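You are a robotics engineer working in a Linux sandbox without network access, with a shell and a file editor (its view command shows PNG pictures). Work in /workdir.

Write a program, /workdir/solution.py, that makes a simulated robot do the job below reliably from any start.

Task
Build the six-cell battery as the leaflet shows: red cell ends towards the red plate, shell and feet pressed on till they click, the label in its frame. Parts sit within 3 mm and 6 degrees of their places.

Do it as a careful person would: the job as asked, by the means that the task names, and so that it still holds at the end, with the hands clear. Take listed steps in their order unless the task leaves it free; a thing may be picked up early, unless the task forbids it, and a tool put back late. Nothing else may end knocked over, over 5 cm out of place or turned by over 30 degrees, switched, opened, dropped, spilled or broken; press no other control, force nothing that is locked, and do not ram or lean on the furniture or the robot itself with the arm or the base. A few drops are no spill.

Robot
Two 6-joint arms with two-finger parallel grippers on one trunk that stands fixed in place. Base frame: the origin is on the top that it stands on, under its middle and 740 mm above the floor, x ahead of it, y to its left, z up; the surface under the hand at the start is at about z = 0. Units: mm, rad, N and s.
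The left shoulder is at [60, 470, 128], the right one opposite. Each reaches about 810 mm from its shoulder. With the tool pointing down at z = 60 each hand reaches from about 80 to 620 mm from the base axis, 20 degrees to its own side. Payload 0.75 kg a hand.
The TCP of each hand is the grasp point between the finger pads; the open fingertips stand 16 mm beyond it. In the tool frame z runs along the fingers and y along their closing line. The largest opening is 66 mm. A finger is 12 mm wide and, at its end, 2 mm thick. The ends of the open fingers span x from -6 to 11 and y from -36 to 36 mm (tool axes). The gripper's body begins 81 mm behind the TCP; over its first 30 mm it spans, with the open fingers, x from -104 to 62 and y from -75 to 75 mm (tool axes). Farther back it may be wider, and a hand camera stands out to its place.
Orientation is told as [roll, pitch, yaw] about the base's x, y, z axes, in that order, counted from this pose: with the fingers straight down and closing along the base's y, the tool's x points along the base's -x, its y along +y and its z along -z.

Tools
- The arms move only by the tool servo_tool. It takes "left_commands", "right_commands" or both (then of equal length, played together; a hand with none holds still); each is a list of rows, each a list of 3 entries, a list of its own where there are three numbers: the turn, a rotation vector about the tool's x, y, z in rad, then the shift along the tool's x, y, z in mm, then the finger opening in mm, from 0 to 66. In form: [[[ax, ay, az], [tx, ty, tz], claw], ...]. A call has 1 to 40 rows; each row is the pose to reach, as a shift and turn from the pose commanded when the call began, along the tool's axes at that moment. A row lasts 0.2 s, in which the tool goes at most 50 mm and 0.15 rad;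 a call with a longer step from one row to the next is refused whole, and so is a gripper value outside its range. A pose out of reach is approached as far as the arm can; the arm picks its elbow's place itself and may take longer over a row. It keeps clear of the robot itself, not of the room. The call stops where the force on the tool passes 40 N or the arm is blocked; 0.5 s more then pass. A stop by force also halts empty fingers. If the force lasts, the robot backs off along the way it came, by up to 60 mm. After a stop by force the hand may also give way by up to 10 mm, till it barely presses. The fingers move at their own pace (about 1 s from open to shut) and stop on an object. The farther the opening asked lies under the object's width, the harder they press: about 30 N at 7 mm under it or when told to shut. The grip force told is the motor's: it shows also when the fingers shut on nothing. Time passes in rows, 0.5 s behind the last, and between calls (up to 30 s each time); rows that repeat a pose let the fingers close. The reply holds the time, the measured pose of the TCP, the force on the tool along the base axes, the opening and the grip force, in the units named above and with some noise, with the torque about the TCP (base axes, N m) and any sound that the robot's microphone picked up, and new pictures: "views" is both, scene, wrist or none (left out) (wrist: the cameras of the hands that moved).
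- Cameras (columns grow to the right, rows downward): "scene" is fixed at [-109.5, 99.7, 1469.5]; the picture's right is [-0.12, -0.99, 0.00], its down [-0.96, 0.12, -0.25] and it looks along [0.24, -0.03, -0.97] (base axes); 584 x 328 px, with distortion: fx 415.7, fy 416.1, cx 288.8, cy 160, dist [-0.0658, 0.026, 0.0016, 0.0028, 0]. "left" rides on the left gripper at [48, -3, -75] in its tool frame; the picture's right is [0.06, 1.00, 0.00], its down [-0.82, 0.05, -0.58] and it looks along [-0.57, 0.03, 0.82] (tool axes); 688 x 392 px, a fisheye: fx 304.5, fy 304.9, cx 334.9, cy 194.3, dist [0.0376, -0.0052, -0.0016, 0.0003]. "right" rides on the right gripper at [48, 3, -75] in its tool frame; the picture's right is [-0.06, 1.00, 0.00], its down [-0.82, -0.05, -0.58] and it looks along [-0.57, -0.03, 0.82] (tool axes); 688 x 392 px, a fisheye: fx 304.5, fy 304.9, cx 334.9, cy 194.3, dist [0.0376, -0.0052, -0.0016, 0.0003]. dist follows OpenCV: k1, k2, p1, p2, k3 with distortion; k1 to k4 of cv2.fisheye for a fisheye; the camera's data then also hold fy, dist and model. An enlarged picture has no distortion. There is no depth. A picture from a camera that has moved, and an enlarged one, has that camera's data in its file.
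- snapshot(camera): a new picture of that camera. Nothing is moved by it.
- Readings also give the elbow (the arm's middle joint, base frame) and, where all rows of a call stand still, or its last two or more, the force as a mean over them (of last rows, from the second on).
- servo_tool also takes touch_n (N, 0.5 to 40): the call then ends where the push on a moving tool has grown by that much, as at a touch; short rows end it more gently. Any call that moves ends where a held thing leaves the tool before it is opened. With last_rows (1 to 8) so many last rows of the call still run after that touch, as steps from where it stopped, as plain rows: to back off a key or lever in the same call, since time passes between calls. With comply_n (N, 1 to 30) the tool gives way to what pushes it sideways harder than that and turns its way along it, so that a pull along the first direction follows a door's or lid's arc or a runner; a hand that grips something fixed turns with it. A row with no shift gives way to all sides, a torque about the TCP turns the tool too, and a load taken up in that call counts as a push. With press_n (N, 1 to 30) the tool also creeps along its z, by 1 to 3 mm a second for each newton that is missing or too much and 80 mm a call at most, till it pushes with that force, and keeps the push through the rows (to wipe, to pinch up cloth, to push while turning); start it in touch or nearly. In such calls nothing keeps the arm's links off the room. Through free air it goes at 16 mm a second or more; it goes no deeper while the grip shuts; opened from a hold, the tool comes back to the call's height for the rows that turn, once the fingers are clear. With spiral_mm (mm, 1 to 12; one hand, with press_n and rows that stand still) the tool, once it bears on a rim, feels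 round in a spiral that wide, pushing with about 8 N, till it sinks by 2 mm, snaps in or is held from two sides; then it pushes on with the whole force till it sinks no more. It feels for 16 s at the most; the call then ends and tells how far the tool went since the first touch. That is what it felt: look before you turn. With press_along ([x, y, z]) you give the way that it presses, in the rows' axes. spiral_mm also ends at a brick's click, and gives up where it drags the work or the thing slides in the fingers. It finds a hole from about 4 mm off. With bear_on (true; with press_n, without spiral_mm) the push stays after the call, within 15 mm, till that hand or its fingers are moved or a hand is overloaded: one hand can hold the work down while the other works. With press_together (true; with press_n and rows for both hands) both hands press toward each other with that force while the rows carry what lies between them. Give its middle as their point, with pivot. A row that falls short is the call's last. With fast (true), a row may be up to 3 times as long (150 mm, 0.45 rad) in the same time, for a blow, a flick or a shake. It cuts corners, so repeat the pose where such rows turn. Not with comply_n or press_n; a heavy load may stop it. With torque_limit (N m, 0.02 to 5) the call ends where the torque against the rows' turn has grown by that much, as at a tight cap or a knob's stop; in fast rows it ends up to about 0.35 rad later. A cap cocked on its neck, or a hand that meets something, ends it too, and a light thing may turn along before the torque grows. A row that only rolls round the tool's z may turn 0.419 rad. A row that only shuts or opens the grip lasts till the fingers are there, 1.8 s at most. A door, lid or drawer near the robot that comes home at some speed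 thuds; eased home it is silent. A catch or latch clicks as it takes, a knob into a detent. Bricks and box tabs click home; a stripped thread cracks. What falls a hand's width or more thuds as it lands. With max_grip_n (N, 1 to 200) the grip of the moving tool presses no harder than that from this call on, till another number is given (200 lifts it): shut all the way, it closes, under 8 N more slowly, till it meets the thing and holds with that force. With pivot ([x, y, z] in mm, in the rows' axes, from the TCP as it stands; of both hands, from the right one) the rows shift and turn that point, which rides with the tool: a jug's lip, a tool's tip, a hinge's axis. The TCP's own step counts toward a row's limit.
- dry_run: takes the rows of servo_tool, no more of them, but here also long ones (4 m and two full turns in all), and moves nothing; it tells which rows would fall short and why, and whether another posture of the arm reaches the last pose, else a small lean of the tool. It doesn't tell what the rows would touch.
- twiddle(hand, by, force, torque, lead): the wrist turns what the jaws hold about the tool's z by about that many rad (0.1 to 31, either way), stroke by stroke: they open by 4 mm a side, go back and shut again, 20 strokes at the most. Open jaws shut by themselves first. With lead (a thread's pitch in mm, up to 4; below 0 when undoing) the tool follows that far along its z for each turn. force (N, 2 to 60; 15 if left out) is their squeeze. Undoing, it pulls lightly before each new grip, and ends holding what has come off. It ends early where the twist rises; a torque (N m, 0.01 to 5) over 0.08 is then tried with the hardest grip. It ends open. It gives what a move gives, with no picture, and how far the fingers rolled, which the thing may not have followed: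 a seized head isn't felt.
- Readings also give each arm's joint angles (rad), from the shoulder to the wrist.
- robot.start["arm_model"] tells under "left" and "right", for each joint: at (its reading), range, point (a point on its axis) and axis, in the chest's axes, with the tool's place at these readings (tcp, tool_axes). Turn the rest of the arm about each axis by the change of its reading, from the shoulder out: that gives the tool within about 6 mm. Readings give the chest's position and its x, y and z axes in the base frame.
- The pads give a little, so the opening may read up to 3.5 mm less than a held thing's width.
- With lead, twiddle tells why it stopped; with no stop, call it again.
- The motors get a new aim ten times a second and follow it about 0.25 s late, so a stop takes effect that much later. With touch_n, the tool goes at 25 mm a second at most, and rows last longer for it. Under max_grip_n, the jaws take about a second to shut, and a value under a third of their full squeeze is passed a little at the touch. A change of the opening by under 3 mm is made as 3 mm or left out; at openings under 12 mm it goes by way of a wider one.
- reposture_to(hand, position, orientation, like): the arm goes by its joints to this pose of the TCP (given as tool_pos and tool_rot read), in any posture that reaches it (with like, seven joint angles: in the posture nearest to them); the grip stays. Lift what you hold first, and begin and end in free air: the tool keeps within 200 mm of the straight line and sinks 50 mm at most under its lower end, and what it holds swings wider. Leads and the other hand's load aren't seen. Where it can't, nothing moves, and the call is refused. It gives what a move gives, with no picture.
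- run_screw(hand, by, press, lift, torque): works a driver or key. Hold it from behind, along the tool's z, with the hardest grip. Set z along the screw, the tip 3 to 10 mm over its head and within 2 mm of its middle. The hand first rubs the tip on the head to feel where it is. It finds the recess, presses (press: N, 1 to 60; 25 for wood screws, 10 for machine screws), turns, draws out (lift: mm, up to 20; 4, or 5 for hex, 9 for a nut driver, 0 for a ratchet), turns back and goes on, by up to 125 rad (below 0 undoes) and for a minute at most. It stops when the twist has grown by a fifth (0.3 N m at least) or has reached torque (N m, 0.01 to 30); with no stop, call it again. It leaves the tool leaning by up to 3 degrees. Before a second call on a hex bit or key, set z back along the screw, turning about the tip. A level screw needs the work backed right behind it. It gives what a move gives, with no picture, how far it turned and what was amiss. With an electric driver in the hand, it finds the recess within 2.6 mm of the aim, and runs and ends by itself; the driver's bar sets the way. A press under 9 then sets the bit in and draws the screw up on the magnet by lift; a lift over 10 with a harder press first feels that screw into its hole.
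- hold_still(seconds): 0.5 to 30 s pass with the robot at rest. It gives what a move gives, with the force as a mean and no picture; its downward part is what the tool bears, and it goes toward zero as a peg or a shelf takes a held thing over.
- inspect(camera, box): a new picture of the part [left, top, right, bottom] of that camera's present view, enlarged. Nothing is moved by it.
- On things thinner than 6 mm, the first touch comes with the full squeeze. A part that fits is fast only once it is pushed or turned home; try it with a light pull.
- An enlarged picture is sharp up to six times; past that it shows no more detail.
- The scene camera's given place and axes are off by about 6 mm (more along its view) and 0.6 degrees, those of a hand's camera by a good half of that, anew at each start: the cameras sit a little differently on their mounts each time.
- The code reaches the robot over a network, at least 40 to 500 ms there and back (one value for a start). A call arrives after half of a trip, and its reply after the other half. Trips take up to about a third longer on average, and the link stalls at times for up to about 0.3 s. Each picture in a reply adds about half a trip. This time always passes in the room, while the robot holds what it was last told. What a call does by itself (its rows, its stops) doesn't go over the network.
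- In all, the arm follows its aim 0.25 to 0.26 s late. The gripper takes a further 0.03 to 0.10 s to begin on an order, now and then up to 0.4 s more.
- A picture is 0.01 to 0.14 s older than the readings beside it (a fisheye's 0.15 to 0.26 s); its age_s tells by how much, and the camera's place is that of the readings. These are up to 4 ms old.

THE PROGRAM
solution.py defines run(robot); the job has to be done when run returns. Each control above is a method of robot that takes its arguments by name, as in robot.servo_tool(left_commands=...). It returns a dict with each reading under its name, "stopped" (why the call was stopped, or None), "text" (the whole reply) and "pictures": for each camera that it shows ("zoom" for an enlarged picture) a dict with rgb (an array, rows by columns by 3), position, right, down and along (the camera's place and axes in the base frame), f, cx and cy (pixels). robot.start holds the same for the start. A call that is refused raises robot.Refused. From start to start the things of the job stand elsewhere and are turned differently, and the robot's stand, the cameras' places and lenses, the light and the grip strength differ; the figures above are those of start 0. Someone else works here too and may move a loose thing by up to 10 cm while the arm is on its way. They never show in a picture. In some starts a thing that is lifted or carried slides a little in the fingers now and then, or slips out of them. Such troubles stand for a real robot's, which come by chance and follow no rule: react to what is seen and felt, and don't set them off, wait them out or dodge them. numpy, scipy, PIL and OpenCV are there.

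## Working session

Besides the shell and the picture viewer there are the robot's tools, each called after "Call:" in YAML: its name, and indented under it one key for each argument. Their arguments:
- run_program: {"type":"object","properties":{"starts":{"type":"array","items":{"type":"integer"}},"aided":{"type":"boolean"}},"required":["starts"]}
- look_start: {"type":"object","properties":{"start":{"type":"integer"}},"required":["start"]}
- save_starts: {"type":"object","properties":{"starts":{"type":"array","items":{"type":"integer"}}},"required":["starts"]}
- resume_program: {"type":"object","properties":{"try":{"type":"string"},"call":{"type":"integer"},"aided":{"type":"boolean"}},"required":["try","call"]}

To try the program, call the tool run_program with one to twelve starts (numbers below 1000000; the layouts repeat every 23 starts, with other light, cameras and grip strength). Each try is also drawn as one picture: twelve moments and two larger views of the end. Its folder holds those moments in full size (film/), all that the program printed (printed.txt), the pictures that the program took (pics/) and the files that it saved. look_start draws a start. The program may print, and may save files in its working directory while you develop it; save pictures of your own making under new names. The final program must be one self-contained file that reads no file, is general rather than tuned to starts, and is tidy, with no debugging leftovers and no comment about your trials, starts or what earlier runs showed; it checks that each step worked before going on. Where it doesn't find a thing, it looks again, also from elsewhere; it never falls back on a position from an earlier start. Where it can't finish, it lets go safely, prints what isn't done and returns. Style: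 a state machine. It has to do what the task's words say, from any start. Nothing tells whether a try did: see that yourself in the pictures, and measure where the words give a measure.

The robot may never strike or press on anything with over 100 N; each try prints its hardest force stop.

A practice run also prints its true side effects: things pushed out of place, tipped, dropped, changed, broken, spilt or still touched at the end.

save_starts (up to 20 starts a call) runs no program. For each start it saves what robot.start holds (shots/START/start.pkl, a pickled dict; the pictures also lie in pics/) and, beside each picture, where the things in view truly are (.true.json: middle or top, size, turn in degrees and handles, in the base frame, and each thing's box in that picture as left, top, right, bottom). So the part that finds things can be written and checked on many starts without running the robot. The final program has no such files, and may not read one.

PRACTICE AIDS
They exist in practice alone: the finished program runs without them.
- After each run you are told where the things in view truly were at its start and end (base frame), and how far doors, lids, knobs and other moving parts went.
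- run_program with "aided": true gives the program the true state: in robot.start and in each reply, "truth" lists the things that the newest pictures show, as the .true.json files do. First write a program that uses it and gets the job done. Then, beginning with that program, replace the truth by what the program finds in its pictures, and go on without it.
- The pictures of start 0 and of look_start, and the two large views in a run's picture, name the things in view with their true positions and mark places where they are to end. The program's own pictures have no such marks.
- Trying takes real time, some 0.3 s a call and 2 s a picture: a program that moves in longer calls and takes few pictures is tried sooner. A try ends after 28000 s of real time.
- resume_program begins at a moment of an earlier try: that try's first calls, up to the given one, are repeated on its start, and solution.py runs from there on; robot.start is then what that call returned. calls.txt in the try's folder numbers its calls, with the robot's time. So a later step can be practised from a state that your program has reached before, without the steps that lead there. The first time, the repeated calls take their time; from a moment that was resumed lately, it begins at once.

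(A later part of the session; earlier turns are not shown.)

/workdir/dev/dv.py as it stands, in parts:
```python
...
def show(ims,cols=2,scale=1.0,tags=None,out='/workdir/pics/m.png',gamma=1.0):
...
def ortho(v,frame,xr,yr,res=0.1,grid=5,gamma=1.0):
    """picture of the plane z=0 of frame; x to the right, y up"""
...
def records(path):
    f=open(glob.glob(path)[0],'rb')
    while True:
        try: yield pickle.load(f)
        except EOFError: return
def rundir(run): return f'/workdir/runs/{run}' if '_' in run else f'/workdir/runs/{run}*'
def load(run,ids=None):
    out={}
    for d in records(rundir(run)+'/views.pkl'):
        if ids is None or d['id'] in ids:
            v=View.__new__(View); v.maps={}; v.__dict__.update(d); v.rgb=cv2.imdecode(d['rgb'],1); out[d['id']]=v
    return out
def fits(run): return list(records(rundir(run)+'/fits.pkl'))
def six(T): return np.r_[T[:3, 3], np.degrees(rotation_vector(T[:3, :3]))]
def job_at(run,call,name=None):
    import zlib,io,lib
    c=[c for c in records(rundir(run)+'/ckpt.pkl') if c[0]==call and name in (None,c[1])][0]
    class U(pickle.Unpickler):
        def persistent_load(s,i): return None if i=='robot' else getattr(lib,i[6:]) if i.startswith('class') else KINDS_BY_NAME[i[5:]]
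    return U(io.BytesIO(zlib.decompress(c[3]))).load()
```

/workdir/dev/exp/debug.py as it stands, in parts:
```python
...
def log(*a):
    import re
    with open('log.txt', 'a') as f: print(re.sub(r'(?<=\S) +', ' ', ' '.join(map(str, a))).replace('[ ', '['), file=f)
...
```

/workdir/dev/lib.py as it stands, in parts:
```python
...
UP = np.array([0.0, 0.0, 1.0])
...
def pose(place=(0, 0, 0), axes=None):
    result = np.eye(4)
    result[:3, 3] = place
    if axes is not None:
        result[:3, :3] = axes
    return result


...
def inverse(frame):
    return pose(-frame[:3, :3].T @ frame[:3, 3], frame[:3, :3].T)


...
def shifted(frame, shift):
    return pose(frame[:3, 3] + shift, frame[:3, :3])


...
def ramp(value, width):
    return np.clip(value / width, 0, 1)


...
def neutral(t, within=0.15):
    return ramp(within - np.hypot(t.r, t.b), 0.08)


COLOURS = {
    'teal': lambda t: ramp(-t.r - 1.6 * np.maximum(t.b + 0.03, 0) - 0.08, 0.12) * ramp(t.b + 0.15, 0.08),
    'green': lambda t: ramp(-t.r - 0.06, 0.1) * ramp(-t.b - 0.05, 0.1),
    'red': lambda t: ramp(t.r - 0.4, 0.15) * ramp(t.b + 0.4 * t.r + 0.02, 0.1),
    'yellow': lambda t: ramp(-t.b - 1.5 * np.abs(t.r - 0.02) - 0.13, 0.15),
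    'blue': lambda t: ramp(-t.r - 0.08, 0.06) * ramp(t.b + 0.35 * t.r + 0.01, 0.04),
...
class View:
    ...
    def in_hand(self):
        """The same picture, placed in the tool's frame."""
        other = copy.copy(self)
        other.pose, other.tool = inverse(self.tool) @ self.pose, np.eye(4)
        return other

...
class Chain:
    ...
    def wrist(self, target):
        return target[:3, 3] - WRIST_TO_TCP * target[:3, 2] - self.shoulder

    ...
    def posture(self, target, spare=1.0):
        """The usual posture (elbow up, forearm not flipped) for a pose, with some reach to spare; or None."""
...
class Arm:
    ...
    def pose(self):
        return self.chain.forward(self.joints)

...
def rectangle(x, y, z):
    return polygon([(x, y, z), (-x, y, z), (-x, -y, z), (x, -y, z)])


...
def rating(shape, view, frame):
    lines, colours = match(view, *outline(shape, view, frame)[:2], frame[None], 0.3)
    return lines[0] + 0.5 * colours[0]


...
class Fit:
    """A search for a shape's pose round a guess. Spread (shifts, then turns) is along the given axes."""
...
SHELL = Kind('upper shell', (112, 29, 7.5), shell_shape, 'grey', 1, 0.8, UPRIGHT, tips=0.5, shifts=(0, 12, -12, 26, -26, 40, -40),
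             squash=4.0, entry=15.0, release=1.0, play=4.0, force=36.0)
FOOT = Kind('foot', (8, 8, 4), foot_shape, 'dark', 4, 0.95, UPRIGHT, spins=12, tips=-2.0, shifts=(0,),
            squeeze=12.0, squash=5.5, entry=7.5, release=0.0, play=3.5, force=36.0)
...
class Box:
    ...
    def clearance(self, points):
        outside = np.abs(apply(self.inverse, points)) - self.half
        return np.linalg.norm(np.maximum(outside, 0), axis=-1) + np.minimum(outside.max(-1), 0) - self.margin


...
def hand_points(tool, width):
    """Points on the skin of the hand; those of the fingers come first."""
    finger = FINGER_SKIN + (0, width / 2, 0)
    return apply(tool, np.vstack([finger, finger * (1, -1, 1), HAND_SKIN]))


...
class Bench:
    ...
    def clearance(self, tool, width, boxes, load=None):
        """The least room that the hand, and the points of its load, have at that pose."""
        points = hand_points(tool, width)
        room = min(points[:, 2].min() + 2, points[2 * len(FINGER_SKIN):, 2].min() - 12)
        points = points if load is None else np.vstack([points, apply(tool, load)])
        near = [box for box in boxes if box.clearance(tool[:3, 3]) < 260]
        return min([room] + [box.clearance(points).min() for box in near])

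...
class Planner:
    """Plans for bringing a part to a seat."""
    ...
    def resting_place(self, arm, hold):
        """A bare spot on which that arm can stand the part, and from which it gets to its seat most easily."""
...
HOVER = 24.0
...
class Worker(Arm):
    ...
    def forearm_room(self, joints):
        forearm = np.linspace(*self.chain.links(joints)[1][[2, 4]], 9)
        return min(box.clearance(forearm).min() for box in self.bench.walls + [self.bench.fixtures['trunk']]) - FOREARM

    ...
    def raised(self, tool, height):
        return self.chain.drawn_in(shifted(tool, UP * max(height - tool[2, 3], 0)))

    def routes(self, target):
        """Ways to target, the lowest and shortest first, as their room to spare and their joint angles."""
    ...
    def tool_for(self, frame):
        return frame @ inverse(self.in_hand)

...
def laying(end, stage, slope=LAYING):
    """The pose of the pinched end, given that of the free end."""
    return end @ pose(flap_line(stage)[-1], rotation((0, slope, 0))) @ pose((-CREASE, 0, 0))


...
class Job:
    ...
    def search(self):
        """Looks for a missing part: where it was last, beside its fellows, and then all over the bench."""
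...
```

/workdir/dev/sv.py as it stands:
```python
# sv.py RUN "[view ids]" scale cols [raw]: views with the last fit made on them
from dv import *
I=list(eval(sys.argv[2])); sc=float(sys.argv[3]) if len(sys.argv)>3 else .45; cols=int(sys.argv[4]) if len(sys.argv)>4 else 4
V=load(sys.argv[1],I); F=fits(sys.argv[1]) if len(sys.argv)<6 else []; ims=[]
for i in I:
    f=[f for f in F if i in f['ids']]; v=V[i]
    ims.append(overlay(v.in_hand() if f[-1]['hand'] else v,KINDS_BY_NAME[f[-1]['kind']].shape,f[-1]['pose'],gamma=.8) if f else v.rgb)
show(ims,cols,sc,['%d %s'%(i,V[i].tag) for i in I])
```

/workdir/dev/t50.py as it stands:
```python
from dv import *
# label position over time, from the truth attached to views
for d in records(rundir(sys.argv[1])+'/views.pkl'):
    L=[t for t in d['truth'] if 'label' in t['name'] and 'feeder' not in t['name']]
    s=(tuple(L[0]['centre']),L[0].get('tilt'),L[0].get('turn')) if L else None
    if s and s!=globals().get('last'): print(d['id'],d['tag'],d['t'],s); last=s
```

View /workdir/runs/036_start39/film.png

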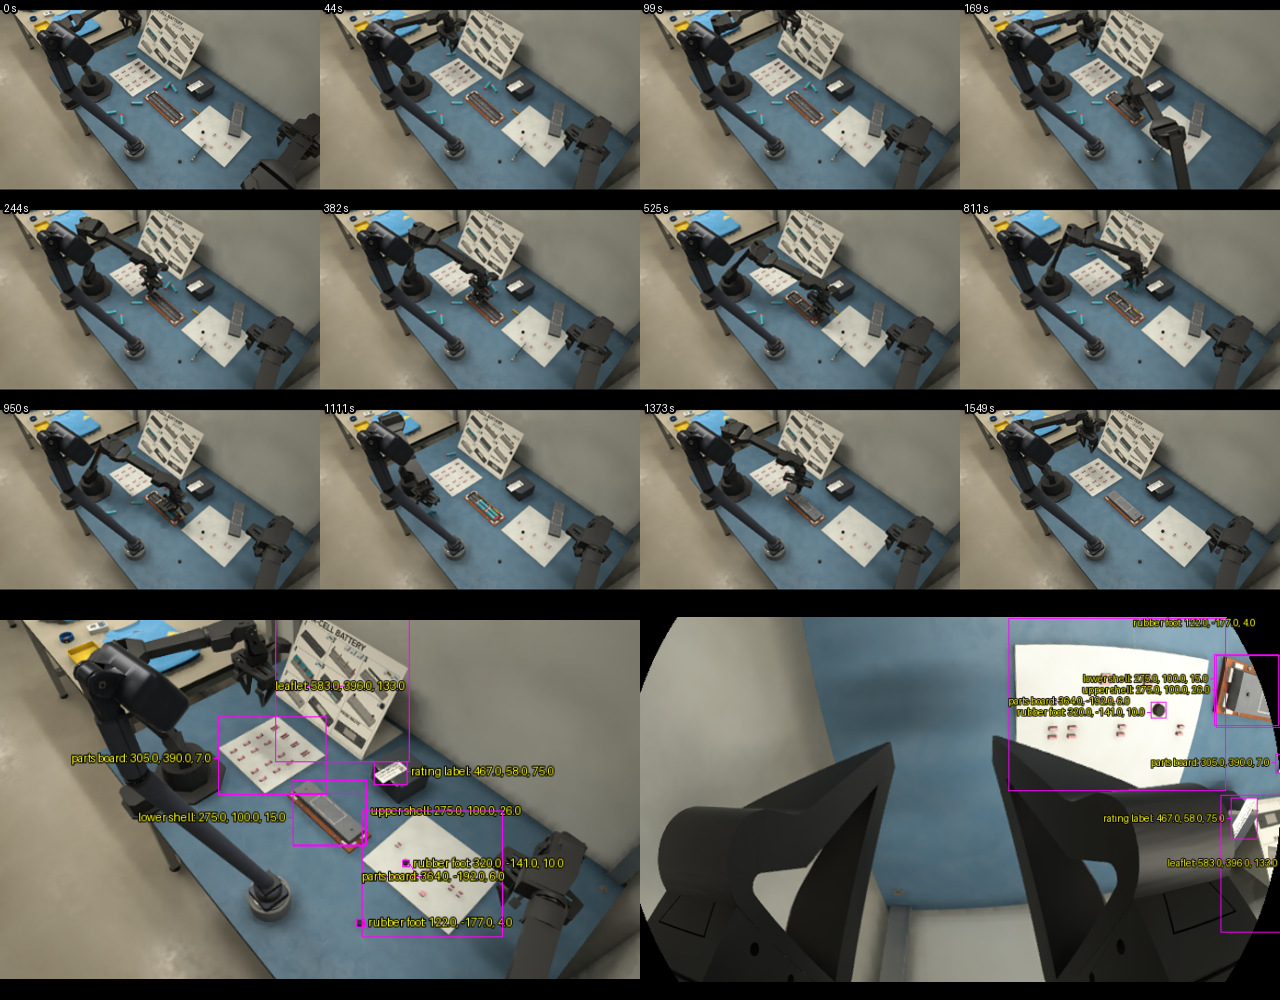

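```bash
cd /workdir/dev; cat > t65.py <<'E'
from dv import *
j=job_at('036_start39',750,'relay'); a=j.arm
fr=Planner(j.bench,j.arms,j.part,j.seat).resting_place(a,inverse(a.in_hand)); print(six(fr))
T=shifted(a.tool_for(fr),UP*HOVER); print(six(T),a.chain.posture(T,0),np.linalg.norm(a.chain.wrist(T)),six(a.pose))
for room,path in a.routes(T): print(round(room,1),len(path),end='; ')
print()
pts=hand_points(T,a.width)
for n,b in j.bench.fixtures.items(): print(n,b.clearance(pts).min().round(1),end='; ')
print('forearm',a.forearm_room(a.chain.posture(T,0)))
for h in (72,100,135):
    R=a.raised(T,h); pts=hand_points(R,a.width); print(h,six(R),{n:b.clearance(pts).min().round(1) for n,b in j.bench.fixtures.items() if b.clearance(pts).min()<30},a.forearm_room(a.chain.posture(R,0)))
E
python3 t65.py
```

```text
[ 125.   30.    4.   -0.   -0. -135.]
[122.64  27.64  42.56 166.28  68.87  -0.09] [ 1.43  0.6   1.31  0.01  1.27 -2.51] 514.2655211742139 [ 323.42 -138.41   57.13  -68.53  166.25   -0.73]
-10.0 28; -8.2 28; -11.5 32; -10.0 32; -8.2 32; -11.5 36; -10.0 38; -8.2 38; -11.5 42; -9.9 46; -8.3 46; -11.5 50; -8.6 56; -6.6 56; -9.7 60; 
trunk 2.3; flange 60.4; left plate 286.9; left base 250.2; right plate 320.0; right base 277.4; leaflet 342.7; stand 347.8; dispenser 248.6; peel bar 247.5; overhang 229.7; forearm 34.546610923262236
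72 [122.64  27.64  72.   166.28  68.87  -0.09] {'trunk': np.float64(2.3)} 34.49249957621937
100 [122.64  27.64 100.   166.28  68.87  -0.09] {'trunk': np.float64(2.3)} 34.456280111639444
135 [122.64  27.64 135.   166.28  68.87  -0.09] {'trunk': np.float64(2.3)} 34.43038798321997
```

```bash
cd /workdir/dev; for r in 036_start43 036_start37 036_start42 036_start41 036_start38; do python3 t50.py $r | tail -2 | cut -c1-200; done; grep -A50 "bring_label" ../runs/036_start43/log.txt | cut -c1-150; grep -A50 "bring_label" ../runs/036_start37/log.txt | cut -c1-150 | grep -v settle
```

```text
133 lay_label 1591.1 ((275.0, 99.0, 42.0), 1, None)
134 smooth_label 1642.5 ((274.0, 102.0, 32.0), 0, None)
140 lay_label 1768.0 ((275.0, -98.0, 42.0), 2, None)
141 smooth_label 1821.0 ((274.0, -101.0, 32.0), 0, None)
145 lay_label 2066.5 ((275.0, -98.0, 42.0), 2, None)
146 smooth_label 2124.0 ((275.0, -100.0, 32.0), 0, None)
137 lay_label 1687.3 ((275.0, -97.0, 42.0), 3, None)
138 smooth_label 1737.9 ((275.0, -100.0, 32.0), 0, None)
138 lay_label 1762.2 ((275.0, -4.0, 42.0), 1, None)
139 smooth_label 1806.8 ((275.0, -1.0, 32.0), 0, None)
#781 t1500 cpu93 bring_label label [0. 0.5]
    fit approach v[126] 0.77 (0.57 0.42) moved [-2.2 -0.8 -0.6 -0. 0. 0.1] vs truth [2.1 2. -3.1] tilt 0
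    flap measure_hold v127 1.24 (0.76 0.96) [1.3 -0.2 0.7 0.4 -0.2 0. ]
    flap measure_hold v127 1.25 (0.76 0.96) [1.3 -0.2 0.7 0.4 -0.2 0. ]
    flap measure_hold v128 1.17 (0.78 0.79) [0.6 0.2 0.6 -0.1 -0.8 0.1]
    flap measure_hold v128 1.17 (0.78 0.79) [0.7 0.2 0.7 -0.1 -1. 0.1]
#791 t1530 cpu94 lay_label label [0. 0.5]
    settle l [-0.3 0.3 -1. 0.1 0.2 -0. ] #798
    flap measure_end v129 1.27 (0.77 1.00) [-0.9 -0.6 0.1 -0.1 -0.7 0.1]
    settle l [0.2 0.4 -0.2 0.1 0.5 0.4] #801
    flap measure_end v130 1.25 (0.75 1.00) [-0.6 0.2 0.1 -0. -0.9 0.1]
    settle l [-2.3 0.6 -1. 0.3 0.3 -0.6] #806
    settle l [0.7 0.4 0.1 -0. 0. 0. ] #810
    settle l [-1.1 0.9 -0.2 0.3 0.5 -0.2] #814
    flap measure_end v131 1.25 (0.76 1.00) [-1.6 2. 0.2 0.2 1.3 0. ]
    settle l [-0.2 0.1 -0.7 0.1 0.1 0. ] #827
    flap measure_end v132 1.25 (0.75 1.00) [-0.1 -0. 0. -0. -1.7 0.1]
    settle l [-0.4 -0. -0.4 0. 0. -0.2] #829
    settle l [-0.1 -0.4 -0.2 -0. -0.2 0.1] #832
    settle l [-0.3 0.5 -1.5 0.3 0.1 -0.1] #836
    flap measure_end v133 1.23 (0.74 1.00) [-1.5 0.2 0.2 0. 0.4 -0. ]
    grip r 0 -> 0.0
    settle r [-0.5 0.4 0.9 0.1 0.1 0. ] #844
    descend [0.5 1.9 2.8] F [2.1 6.6 12.7] #850
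    push 8 [-0.6 0.4 3. ] F [-3.3 -3.4 8.5] #851
    grip l 13 -> 13.1
#858 t1642 cpu96 smooth_label label [0. 0.5]
    flap smooth_label v134 1.22 (0.74 1.00) [-1.1 -0.6 0.4 -0. 0.1 0.1]
    grip l 0 -> 0.0
    settle l [-0.4 0. -0.9 0.3 0.2 -0.1] #866
    descend [-0.8 -1.6 1. ] F [-2.4 4.3 8.5] #874
    push 8 [-0.9 -1.4 1. ] F [0.6 -2.8 11.5] #875
    settle l [-0.2 -0. -0.3 -0.1 0.2 -0.1] #878
    descend [-0.3 -1.7 1.2] F [-2.4 2.7 9.3] #884
    push 8 [-0.3 -1.5 1.2] F [0.3 -0.1 11.7] #885
    settle l [-0.5 0.3 -0.1 -0. 0.1 -0.9] #890
    descend [0.2 -1.5 1.4] F [-1.7 4.7 11.7] #897
    push 8 [0.1 -1.4 1.3] F [3.3 -2.6 14. ] #898
    settle l [-0.4 -0.4 0.1 -0.1 0.1 0. ] #901
    descend [-0.3 -2.1 1.1] F [-1.1 2.6 11.9] #907
    push 8 [-0.4 -2. 1.1] F [1.2 -0.9 11.9] #908
#909 t1728 cpu98 finish 
    grip l 8.0 -> 8.1
#868 t1720 cpu102 bring_label label [0. 0.5]
    fit approach v[135] 0.75 (0.58 0.36) moved [-0.9 -1.2 -0.5 0.1 0. 0.1] vs truth [0.1 -6.2 -3. ] tilt 0
    flap measure_hold v136 1.10 (0.76 0.69) [0.8 -0.6 0.6 -0.4 -0.4 -0.2]
    flap measure_hold v136 1.10 (0.76 0.69) [0.8 -0.6 0.7 -0.5 -0.5 -0.2]
    flap measure_hold v137 1.10 (0.77 0.65) [0.2 0.3 0.6 0.1 -0.4 -0. ]
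    flap measure_hold v137 1.09 (0.77 0.65) [0.4 0.3 0.9 0.3 -0.9 -0.1]
#878 t1744 cpu104 lay_label label [0. 0.5]
    flap measure_end v138 1.24 (0.75 0.98) [-0.5 0.9 0.1 0. -1. 0.3]
    flap measure_end v139 1.25 (0.76 0.98) [0.1 -0.1 0.1 0. -0.8 -0.2]
    flap measure_end v140 1.20 (0.75 0.93) [-1.4 0.2 0.2 0. 0.7 0.2]
    grip l 0 -> 0.0
    descend [0.7 -3.7 2.8] F [-4.5 11.4 2. ] #908
    push 8 [0.5 -3.6 2.5] F [6.3 -15.2 15.1] #909
    grip r 13 -> 13.0
#916 t1821 cpu105 smooth_label label [0. 0.5]
    flap smooth_label v141 1.20 (0.75 0.94) [-1.2 1.9 0.4 0. 0.1 0.5]
    grip r 0 -> 0.0
    descend [-0.8 1.2 0.8] F [-1.2 -2.9 12.6] #929
    push 8 [-0.9 1.1 0.7] F [0.4 0.3 13.1] #930
    descend [-0.2 0.5 0.8] F [-0.4 -2.4 13.8] #942
    push 8 [-0.2 0.5 0.7] F [0.5 0.8 15.7] #943
    descend [-0.5 0.5 1. ] F [-1.5 -2.5 15.1] #954
    push 8 [-0.5 0.5 0.8] F [2.6 3.6 15.5] #955
    descend [-0.1 1.4 0.8] F [-3.1 -5.1 11.8] #967
    push 8 [0.1 1.3 0.8] F [0.3 2.5 14.5] #968
#969 t1913 cpu107 finish 
    grip r 8.0 -> 7.9
```

```bash
cd /workdir/dev; cat > t66.py <<'E'
from dv import *
ims=[]
for run in sys.argv[1:]:
    C=[c for c in records(rundir(run)+'/ckpt.pkl') if c[1]=='smooth_label']
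    j=job_at(run,C[0][0],'smooth_label'); g=j.laying.goal
    V=load(run,[C[0][2]]); v=V[C[0][2]]
    ims.append(ortho(v,g,(-60,60),(-32,32),res=0.1,grid=5))
show(ims,1,1.0,sys.argv[1:])
E
python3 t66.py 036_start43 034_start35
```

```text
(no output)
```

View /workdir/pics/m.png

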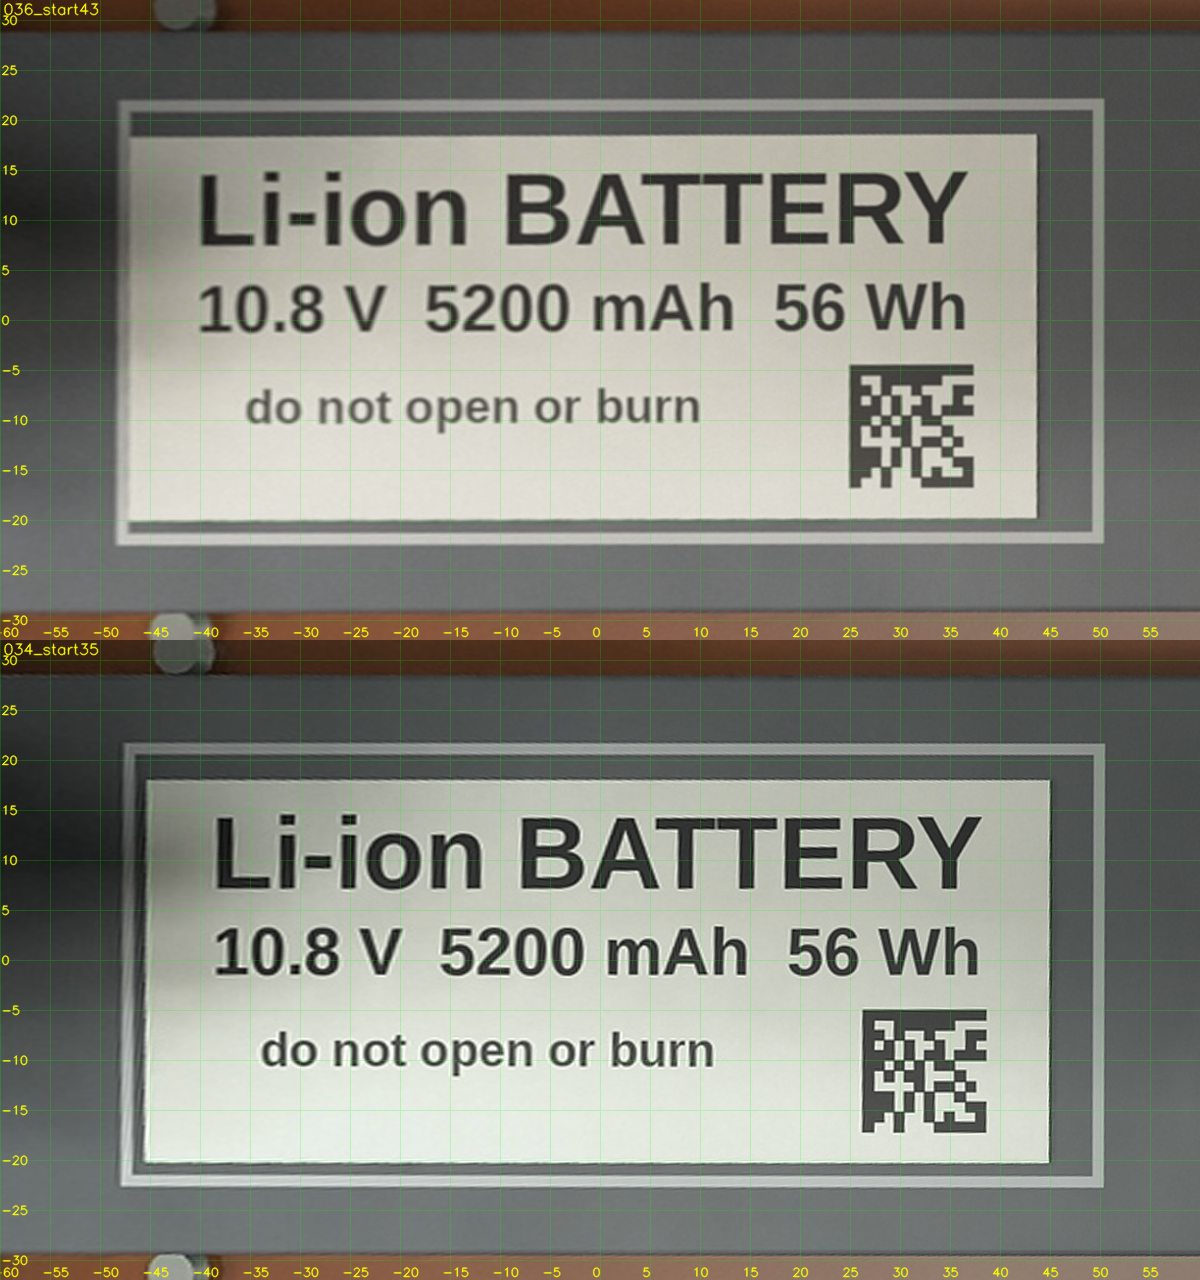

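```bash
cd /workdir/dev; cat > t67.py <<'E'
from dv import *
import re
COLOURS['pale']=lambda t: ramp(t.ratio-1.1,0.25)
def frame_shape(eye):
    return np.vstack([rectangle(48.2,21.1,0),rectangle(49.35,22.25,0)]),[('pale',rectangle(48.8,21.7,0)[:,:3],1.0)]
ims=[]
for run in sorted(glob.glob('/workdir/runs/029_*')+glob.glob('/workdir/runs/03[456]_*')):
    run=run.split('/')[-1]
    C=[c for c in records(rundir(run)+'/ckpt.pkl') if c[1]=='smooth_label']
    if not C: continue
    j=job_at(run,C[0][0],'smooth_label'); g=j.laying.goal
    F=[f for f in fits(run) if f['caller']=='approach'][-1]; i=F['ids'][0]
    V=load(run,[i,C[0][2]]); out=''
    for k in (i,C[0][2]):
        g0=F['guess']@pose(SHELL.half[2]*UP)
        f=Fit(frame_shape,[V[k]],g0,(1.5,1.5,0.7,0.003,0.003,0.008)).run()
        out+=' | %.2f %.2f %s'%(f.lines,f.colours,six(inverse(g)@f.pose)[[0,1,2,5]].round(1))
    L=[l for l in open(rundir(run)+'/log.txt') if 'flap measure_end' in l or 'flap smooth' in l][-3:]
    v=[np.array(re.search(r'\[(.*)\]',l).group(1).split(),float)[[0,1,5]] for l in L]
    print(run[-7:],j.laying.arm.side[0],out,*v)
E
python3 t67.py | sed 's/  */ /g;s/\[ /[/g'
```

```text
start25 r | 0.57 0.96 [-0.1 -0. -0.1 0. ] | 0.79 0.91 [0.5 0.6 -0. 0.1] [-0.1 -0.8 -0.2] [-1.1 0.2 -0.1] [-0.5 0.5 -0.2]
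start28 r | 0.55 0.97 [-0. 0. -0.1 -0. ] | 0.79 0.89 [-0.1 0.6 -0.1 0. ] [0.5 -0.4 0. ] [-0.5 0.5 -0. ] [0.3 1. -0.1]
start30 l | 0.56 0.91 [-0. -0. -0. 0.] | 0.78 0.85 [-0.3 -0.1 0.1 -0. ] [-0. 0. 0.1] [-0.6 -0.1 -0. ] [0.4 -0.6 -0.4]
start31 r | 0.55 0.96 [-0. -0. -0.1 0. ] | 0.78 0.89 [0.2 0.5 -0.3 -0.1] [-0.1 -0.5 -0. ] [-0.9 0.4 -0.4] [0.1 1.2 0.2]
start34 l | 0.56 0.91 [-0. -0. -0.1 0. ] | 0.79 0.87 [0.9 -0.4 -0.3 0.1] [0.1 0.1 -0.2] [-0.8 0.1 0.1] [0.1 -0.3 -0. ]
start35 l | 0.56 0.95 [-0. 0. -0.1 0. ] | 0.80 0.84 [0.9 -0.5 -0.4 -0.1] [-0.3 0.2 0.2] [-0.9 -1.1 -0.2] [0.1 -1.1 -0.1]
start36 l | 0.56 0.98 [-0.1 -0. -0.1 0. ] | 0.79 0.90 [0.6 -0.7 -0.2 -0.1] [-0.6 -0.4 0. ] [-0.1 0.3 0. ] [0.4 0.1 0.6]
start49 r | 0.54 0.84 [-0. -0. -0.1 0. ] | 0.78 0.89 [0.1 0.8 -0.4 0. ] [0.2 0.4 0.1] [-0.9 1.2 0.2] [0.3 1.6 0.2]
start35 l | 0.56 1.00 [0. 0. 0. 0.] | 0.79 0.95 [0.4 -0.6 -0. -0.1] [-0. 0.4 0. ] [-0.9 -0.7 -0.1] [0. -0.7 -0.1]
start37 r | 0.56 0.98 [-0.1 -0. -0.1 0. ] | 0.80 0.89 [0.1 0.8 -0.2 -0. ] [0.1 -0.1 -0.2] [-1.4 0.2 0.2] [-1.2 1.9 0.5]
start38 l | 0.56 0.99 [-0. 0. -0. 0.] | 0.79 0.87 [-0.2 -0.7 -0.2 0. ] [-0.1 -0.5 -0.2] [0.1 -0. -0.1] [0.7 -0.4 -0.2]
start41 r | 0.55 0.92 [-0. -0. -0.1 -0. ] | 0.78 0.88 [0.1 1. -0. -0. ] [-0.2 -0.1 -0.1] [-0.9 0.1 0. ] [0.1 0.2 -0.2]
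start42 r | 0.56 0.99 [-0.1 -0. -0.2 0. ] | 0.79 0.93 [-0.2 0.8 -0.4 -0. ] [0.2 0.4 0. ] [-1. 0.7 -0.2] [-0.5 0.5 0.1]
start43 l | 0.55 0.93 [-0. 0. -0.1 0. ] | 0.73 0.88 [1. -0.1 0. 0.1] [-0.1 -0. 0.1] [-1.5 0.2 -0. ] [-1.1 -0.6 0.1]
```

```bash
cd /workdir/dev; cat > t68.py <<'E'
from dv import *
COLOURS['pale']=lambda t: ramp(t.ratio-1.1,0.25)
def frame_shape(eye):
    return np.vstack([rectangle(48.2,21.1,0),rectangle(49.35,22.25,0)]),[('pale',rectangle(48.8,21.7,0)[:,:3],1.0)]
for run in ['036_start43','036_start37','034_start34','034_start35','036_start41']:
    C=[c for c in records(rundir(run)+'/ckpt.pkl') if c[1]=='smooth_label']
    j=job_at(run,C[0][0],'smooth_label'); g=j.laying.goal
    F=[f for f in fits(run) if f['caller']=='approach'][-1]; i=F['ids'][0]
    V=load(run,range(i,C[0][2]+1)); print(run)
    for k in V:
        f=Fit(frame_shape,[V[k]],g,(1.5,1.5,0.3,0.003,0.003,0.008)).run()
        print('   ',k,V[k].tag,'%.2f %.2f'%(f.lines,f.colours),six(inverse(g)@f.pose)[[0,1,2,5]].round(1),V[k].joints.round(3))
np.set_printoptions(precision=3)
E
sed -i 's/^for run/np.set_printoptions(precision=3)\nfor run/' t68.py; python3 t68.py | sed 's/  */ /g;s/\[ /[/g'
```

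```text
036_start43
 126 bring_label 0.55 0.93 [-0.1 0. -0.1 0. ] [1.105 0.494 1.204 0.22 1.12 -0.495]
 127 bring_label 0.37 0.51 [-0. 0.1 0. -0. ] [1.106 0.495 1.203 0.22 1.12 -0.495]
 128 bring_label 0.35 0.77 [-0. 0. -0. -0.] [1.106 0.495 1.202 0.22 1.12 -0.495]
 129 lay_label 0.55 0.88 [0.3 0. -0.1 0. ] [1.107 0.496 1.202 0.219 1.119 -0.495]
 130 lay_label 0.58 0.89 [0.2 -0.1 -0.1 0. ] [1.107 0.497 1.202 0.219 1.119 -0.495]
 131 lay_label 0.57 0.90 [0.6 0.9 -0.2 0. ] [1.107 0.5 1.2 0.219 1.119 -0.496]
 132 lay_label 0.55 0.86 [0.2 0.2 -0.1 0. ] [1.107 0.501 1.201 0.219 1.119 -0.496]
 133 lay_label 0.59 0.89 [0.8 0.7 -0.2 -0. ] [1.107 0.501 1.201 0.219 1.119 -0.496]
 134 smooth_label 0.73 0.88 [1. -0.1 -0. 0.1] [1.109 0.516 1.2 0.218 1.118 -0.494]
036_start37
 135 bring_label 0.56 0.98 [-0.1 -0. -0.1 0. ] [1.152 0.515 1.179 0.084 1.113 -0.471]
 136 bring_label 0.34 0.71 [-0. -0.1 0.1 0.2] [1.153 0.516 1.177 0.084 1.114 -0.471]
 137 bring_label 0.36 0.73 [-0.2 0.1 -0.1 0.1] [1.153 0.516 1.175 0.085 1.114 -0.471]
 138 lay_label 0.56 0.84 [0. 0.3 0. 0. ] [1.154 0.517 1.177 0.084 1.113 -0.471]
 139 lay_label 0.54 0.87 [0.1 0.3 0.1 0. ] [1.154 0.518 1.177 0.084 1.113 -0.471]
 140 lay_label 0.59 0.90 [-0.9 0.3 -0.1 0.1] [1.154 0.52 1.177 0.084 1.111 -0.471]
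 141 smooth_label 0.80 0.89 [0.1 0.8 -0.2 -0. ] [1.155 0.54 1.166 0.088 1.114 -0.464]
034_start34
 180 bring_label 0.56 0.91 [-0. -0. -0.1 0. ] [1.112 0.506 1.213 0.175 1.102 -0.514]
 181 bring_label 0.32 0.74 [-0.1 -0.1 -0. 0.1] [1.112 0.506 1.213 0.175 1.102 -0.514]
 182 bring_label 0.34 0.74 [-0. -0.2 -0. 0.2] [1.112 0.506 1.213 0.175 1.102 -0.514]
 183 lay_label 0.58 0.87 [-0. 0. -0.2 0. ] [1.112 0.507 1.213 0.175 1.102 -0.514]
 184 lay_label 0.53 0.91 [-0.1 0.1 -0.1 0. ] [1.112 0.507 1.212 0.175 1.102 -0.514]
 185 lay_label 0.59 0.91 [-0.1 0. -0.1 0.1] [1.112 0.507 1.212 0.175 1.102 -0.514]
 186 smooth_label 0.79 0.87 [0.9 -0.4 -0.2 0.1] [1.121 0.531 1.198 0.168 1.103 -0.502]
034_start35
 137 bring_label 0.56 0.95 [-0. 0. -0.1 0. ] [1.045 0.2 1.679 0.19 0.919 -0.652]
 138 bring_label 0.33 0.66 [-0. 0.1 -0.1 -0.1] [1.045 0.201 1.677 0.19 0.919 -0.652]
 139 bring_label 0.33 0.80 [0.1 0.3 0.1 -0. ] [1.044 0.201 1.676 0.191 0.919 -0.654]
 140 lay_label 0.53 0.88 [0.1 0.2 -0.2 0.1] [1.044 0.203 1.674 0.192 0.919 -0.654]
 141 lay_label 0.57 0.90 [0.1 0.2 -0.3 0. ] [1.045 0.203 1.674 0.191 0.919 -0.654]
 142 lay_label 0.60 0.92 [-0. -0.4 -0.2 -0.1] [1.045 0.204 1.673 0.191 0.92 -0.654]
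 143 smooth_label 0.80 0.84 [1. -0.5 -0.3 -0.1] [1.051 0.222 1.668 0.193 0.915 -0.652]
036_start41
 131 bring_label 0.55 0.92 [-0.1 -0. -0.1 0. ] [1.166 0.514 1.189 0.083 1.086 -0.468]
 132 bring_label 0.35 0.72 [-0. 0. -0.1 -0.1] [1.166 0.515 1.188 0.083 1.086 -0.468]
 133 bring_label 0.34 0.68 [0. 0. -0. -0.1] [1.166 0.515 1.188 0.083 1.086 -0.468]
 134 lay_label 0.55 0.84 [0. 0. -0.1 -0. ] [1.166 0.516 1.186 0.084 1.087 -0.468]
 135 lay_label 0.54 0.80 [0. 0.1 -0.1 0. ] [1.165 0.517 1.185 0.084 1.087 -0.468]
 136 lay_label 0.53 0.83 [0. 0.1 -0.2 -0. ] [1.166 0.518 1.186 0.081 1.087 -0.467]
 137 lay_label 0.58 0.90 [-0.7 0.3 0.1 0.2] [1.167 0.52 1.187 0.08 1.086 -0.467]
 138 smooth_label 0.78 0.88 [0.1 1. -0.1 0. ] [1.161 0.534 1.179 0.079 1.092 -0.466]
```

```bash
cd /workdir; sed -n 362,400p runs/036_start42/log.txt | cut -c1-190; echo ====; sed -n 272,290p runs/036_start41/log.txt | cut -c1-250; echo ====; sed -n 232,262p runs/036_start38/log.txt | cut -c1-200; echo ===; grep -A22 "^#111 " runs/036_start39/log.txt | cut -c1-150
```

```text
    fit locate v[121] 1.24 (0.75 1.00) moved [-0.1 0.3 2.2 0.1 0.3 -0. ] vs truth [-2.2 -3.3 -0.8] tilt 0
    plan right 0.0 at [285.8 -268.3 9.2] hold [0. 0. -2.] lean 0.00 roll 0.00 
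    fit fetch v[121, 122] 1.12 (0.62 1.00) moved [-0.4 -0. 1.2 -0. 0.1 0. ] each ['1.18', '1.06'] vs truth [-2.2 -3.7 0.4] tilt 0
    grip r 25.0 -> 24.5
    settle r [1. 0.8 2.3 -0. 0.2 -0.1] #786
    settle r [-0.1 -0.3 0.6 0.2 -0.2 -0.1] #788
    grip r 0 -> 13.9
#790 t1757 cpu94 insert foot [90. 0.5]
    fit measure_load v[123] 1.11 (0.61 1.00) moved [0.4 0.2 -0.3 -0. 0.7 0. ]
    fit measure_load v[123] 1.11 (0.61 1.00) moved [0.5 0.2 -0.3 -0. 0.7 0. ]
    settle r [0.1 0.2 -1.3 0.3 -0.2 0. ] #794
    descend [1. 1.2 1.1] F [-1.8 -3.2 10.4] #801
    grip r 21.3 -> 21.1
#803 t1781 cpu94 check foot [90. 0.5]
    fit check v[124, 125] 0.79 (0.54 0.54) moved [0.3 -0.1 3.4 -0. 0.8 0. ] each ['0.82', '0.79'] vs truth [-0.9 -3.3 1.4] tilt 0
  !! Trouble('the foot is not seen in its seat') <- check
#808 t1789 cpu95 recover foot [90. 0.5]
#810 t1794 cpu95 search foot [90. 0.5]
    parts label 1.29 (451 -122), foot 1.17 (274 -191) | leaflet True
#816 t1809 cpu96 fetch foot [90. 0.5]
    plan right 16.0 at [274.7 -191.1 29.8] hold [0. 0. -2.] lean 0.00 roll 0.00 
    fit locate v[128] 0.99 (0.72 0.60) moved [-1.4 0.9 6.2 -0.2 -0.1 0. ] vs truth [-1.1 -2.5 -0.9] tilt 0
    plan right 1.1 at [273.9 -192.5 36.1] hold [0. 0. -2.] lean 0.00 roll 0.00 
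    fit fetch v[128, 129] 0.92 (0.61 0.62) moved [-0.4 -0.2 1.4 0.2 0. -0. ] each ['0.91', '0.94'] vs truth [-1. -2.8 0.4] tilt 0
    grip r 25.0 -> 24.5
    settle r [-0.2 -0. -0.3 0.1 0.1 -0.1] #825
    settle r [0.4 0.7 0.1 0.2 -0. -0.1] #828
    grip r 0 -> 15.3
#830 t1837 cpu98 insert foot [90. 0.5]
    fit measure_load v[130] 1.14 (0.65 0.98) moved [0.2 0.2 -0.7 -0. 0.3 0. ]
    fit measure_load v[130] 1.14 (0.66 0.98) moved [0.3 0.2 -0.8 -0. 0.3 0. ]
    settle r [0.3 -0.4 0.7 0.1 -0. 0. ] #833
    descend [1. 1.1 0.3] F [-2.9 -0.5 6.5] #838
    grip r 21.3 -> 21.4
#840 t1855 cpu99 check foot [90. 0.5]
    fit check v[131, 132] 0.99 (0.67 0.68) moved [1. -0.2 2.7 -0.1 0.9 0. ] each ['1.00', '1.01'] vs truth [-1.4 -3.8 0.7] tilt 0
#845 t1862 cpu99 click foot [90. 0.5]
    grip r 0 -> 0.0
    settle r [0.5 0.4 1.2 -0.1 0. -0.3] #847
====
    descend [0.6 -1.3 -0.7] F [-1.2 1.5 1.7] #581
#582 t1142 cpu76 fetch cell [-70. 7.]
    plan left 10.2 at [182.9 385.6 9.4] hold [-14. 0. -1.4] lean 0.42 roll 0.40 
    fit locate v[102] 1.14 (0.65 0.99) moved [-0.6 -0.8 0.1 -0. -0.4 0.9] vs truth [-1.4 0.6 0.5] tilt 0
    plan left 10.7 at [182.6 386.6 9.5] hold [-14. 0. -1.4] lean 0.42 roll 0.40 
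      #587 servo_tool: left hand out of reach, approached as far as the arm can: row 28 (row 28: the arm would meet the robot's body; short by 8.0 mm and 0.0 rad)
  !! Trouble('the left arm fell short') <- fetch travel follow
#587 t1162 cpu81 recover cell [-70. 7.]
#590 t1166 cpu81 fetch cell [-70. 7.]
    plan left 17.3 at [182.6 386.6 9.5] hold [-14. 0. -1.4] lean 0.42 roll 0.40 
    fit locate v[103] 1.12 (0.64 1.00) moved [3.4 -0.2 2. 0. 1.9 0. ] vs truth [-1.2 1.2 5. ] tilt 0
    plan left 15.4 at [182.8 387.2 14. ] hold [0. -0.5 -2.4] lean 0.25 roll 0.40 
    fit fetch v[103, 104] 0.95 (0.50 0.99) moved [1. 0.6 -4. -0. -2.1 0.3] each ['1.02', '0.98'] vs truth [-1.3 0.1 1.1] tilt 0
    grip l 27.0 -> 27.0
    settle l [0.8 -0.9 1.1 0. -0.1 0.2] #599
    settle l [1.6 -0.9 1.4 -0.1 -0.3 0. ] #604
    grip l 0 -> 17.0
#606 t1202 cpu87 insert cell [-70. 7.]
    fit measure_load v[105] 1.16 (0.67 1.00) moved [0.2 0.1 0.3 -0. 2.4 -0.4]
====
    settle l [-0.7 -0.5 0.1 0.1 0.1 0.1] #497
    descend [-0.1 0.3 0.4] F [0.7 -0.4 0.5] #500
#501 t1070 cpu66 fetch cell [0. -15.]
    plan left 4.5 at [150.8 349.5 10.4] hold [-7. 0. -1.8] lean 0.30 roll 0.00 
    fit locate v[96] 1.21 (0.72 0.98) moved [0.3 -0.3 -2. -0. -0. -1. ] vs truth [5. -1.2 -0.6] tilt 0
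    plan left 4.5 at [151. 349.8 8.4] hold [-7. 0. -1.8] lean 0.30 roll 0.00 
    fit fetch v[96, 97] 1.03 (0.56 0.94) moved [-0.2 0.2 -0.1 0. 1.9 0.1] each ['1.11', '0.96'] vs truth [4.8 -1.4 -0.7] tilt 0
    grip l 27.0 -> 26.6
    settle l [0.1 0.2 0. 0.1 0. 0. ] #510
    settle l [-0.1 0.2 -0.6 -0.1 -0.1 0. ] #512
    grip l 0 -> 16.9
      #514 servo_tool: stopped in row 7 (left hand): the held thing left the tool; the commanded pose is now the measured one
  !! Trouble('stopped in row 7 (left hand): the held thing left the tool; the commanded pose is now the measured one') <- fetch rise move follow play
#514 t1098 cpu70 recover cell [0. -15.]
    grip l 8.0 -> 7.9
#517 t1103 cpu70 search cell [0. -15.]
    parts label 1.03 (370 -17), cell 0.73 (131 -7), upper shell 1.16 (394 -249), foot 1.17 (63 -321), foot 1.20 (436 -126), cell 1.14 (148 342), cell 1.17 (340 464) | leaflet True
#523 t1116 cpu71 fetch cell [0. -15.]
    plan left 4.5 at [148.4 342.5 8.6] hold [-7. 0. -1.8] lean 0.30 roll 0.00 
    fit locate v[100] 1.20 (0.71 0.98) moved [-0.6 0. -0.2 -0. -1.9 0.1] vs truth [5.4 -1.2 -0.5] tilt 26
    plan left 4.5 at [148.4 341.8 8.5] hold [-7. 0. -1.8] lean 0.30 roll 0.00 
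    fit fetch v[100, 101] 1.04 (0.57 0.94) moved [-0.3 0.3 0.1 0. 2.8 0. ] each ['1.11', '0.98'] vs truth [5.2 -1.5 -0.5] tilt 26
    grip l 27.0 -> 26.6
    settle l [1. -1.1 1.1 -0.1 0. 0. ] #531
    settle l [0.2 0.2 -0.4 -0.2 -0. 0.1] #533
    grip l 0 -> 16.9
#535 t1142 cpu74 insert cell [0. -15.]
    fit measure_load v[102] 1.09 (0.67 0.86) moved [0.1 -0.1 0.3 -0. -3.1 0.1]
    fit measure_load v[102] 1.09 (0.67 0.85) moved [0.1 -0.1 0.4 -0. -3.4 0.1]
    settle l [0.5 -0.3 0.6 0. -0.1 0.2] #541
    descend [-0.4 0.1 0. ] F [0.8 -0.4 -1. ] #543
===
#111 t240 cpu30 insert black plate [-105. -4.]
    fit measure_load v[46] 1.03 (0.59 0.89) moved [-0.7 -0.1 0.4 0. 2.2 0. ]
    fit measure_load v[46] 1.03 (0.59 0.89) moved [-0.8 -0.1 0.5 0. 2.3 0. ]
    settle l [-0.3 -0.2 -0. 0. 0. -0.2] #115
    descend [0.4 -0.4 2.2] F [-3. 2. 16.1] #125
    fit measure_load v[47] 0.94 (0.60 0.68) moved [-0.7 -0. 1. -0. -2.1 0. ]
    fit measure_load v[47] 0.92 (0.59 0.66) moved [-1.1 -0. 2.4 0. -3.4 -0. ]
    settle l [0.3 -0.4 0.5 -0.1 -0.1 -0. ] #130
    descend [0.1 -0.2 3.1] F [-3.4 4.8 21.2] #137
    fit measure_load v[48] 0.89 (0.52 0.75) moved [-0.3 0.1 0.5 0. 2.7 -0.1]
    fit measure_load v[48] 1.02 (0.63 0.81) moved [2.9 0. -1.5 -0. -13.7 -0. ]
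    settle l [-0.2 0.3 0.4 0. -0. -0. ] #140
    descend [-0.1 -0.4 0.3] F [0.3 0. 0. ] #145
    grip l 13 -> 12.9
#147 t298 cpu31 check black plate [-105. -4.]
    fit check v[49, 50] 0.81 (0.61 0.40) moved [-1. 1. -0.4 1.9 0.9 0.5] each ['0.70', '0.93'] vs truth [0.5 1.8 -0.4] tilt 0
#152 t304 cpu32 press black plate [-105. -4.]
    grip l 0 -> 0.0
    settle l [-0.7 0.7 -2.1 0.2 0.2 0. ] #156
    descend [1.2 0.3 0.6] F [-0.2 0.5 0. ] #158
#159 t319 cpu33 search white plate [-35. -4.]
    parts label 1.23 (469 63), red plate 0.93 (376 416), board 0.79 (224 -204) T, connector 0.87 (379 -35), cell 1.13 (32 257), cell 1.06 (52 180), ce
#165 t334 cpu34 fetch white plate [-35. -4.]
```

```bash
cd /workdir/dev; cat > t69.py <<'E'
from dv import *
import lib
old=FOOT.shape
COLOURS['darker']=lambda t: neutral(t,0.24)*ramp(0.78-t.ratio,0.2)
def mk(a,b):
    def s(eye):
        e,sp=old(eye); return e,[(a,)+sp[0][1:],(b,)+sp[1][1:]]
    return s
V1=mk('darker','darker'); V2=mk('dark','darker')
rows={}
for run in sorted(glob.glob('/workdir/runs/029_*')+glob.glob('/workdir/runs/03[456]_*')):
    run=run.split('/')[-1]
    F=[f for f in fits(run) if f['kind']=='foot' and f['score']>0.6]
    V=load(run,{i for f in F for i in f['ids']})
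    for f in F:
        for i in f['ids']:
            v=V[i].in_hand() if f['hand'] else V[i]
            key=f['caller']+(' shell' if f['pose'][2,3]>25 and not f['hand'] else '')
            rows.setdefault(key,[]).append([rating(s,v,f['pose']) for s in (old,V1,V2)])
for k,r in rows.items():
    r=np.array(r); print(k,len(r),'min',r.min(0),'p10',np.percentile(r,10,axis=0),'med',np.median(r,0))
E
python3 t69.py; cd ..; python3 dev/sv.py 036_start42 "[124,125,128,129]" 0.45 4
```

```text
locate 33 min [0.72 0.72 0.72] p10 [1.11 1.09 1.09] med [1.22 1.24 1.24]
fetch 62 min [0.75 0.75 0.75] p10 [1. 1. 1.] med [1.14 1.14 1.14]
measure_load 64 min [0.72 0.57 0.76] p10 [0.9  0.84 0.94] med [1.09 1.07 1.11]
check shell 62 min [0.51 0.82 0.82] p10 [0.8  0.98 0.98] med [1.04 1.11 1.11]
locate shell 3 min [1.01 1.18 1.18] p10 [1.04 1.19 1.19] med [1.15 1.2  1.2 ]
fetch shell 6 min [0.91 1.04 1.04] p10 [0.92 1.04 1.04] med [1.03 1.12 1.12]
```

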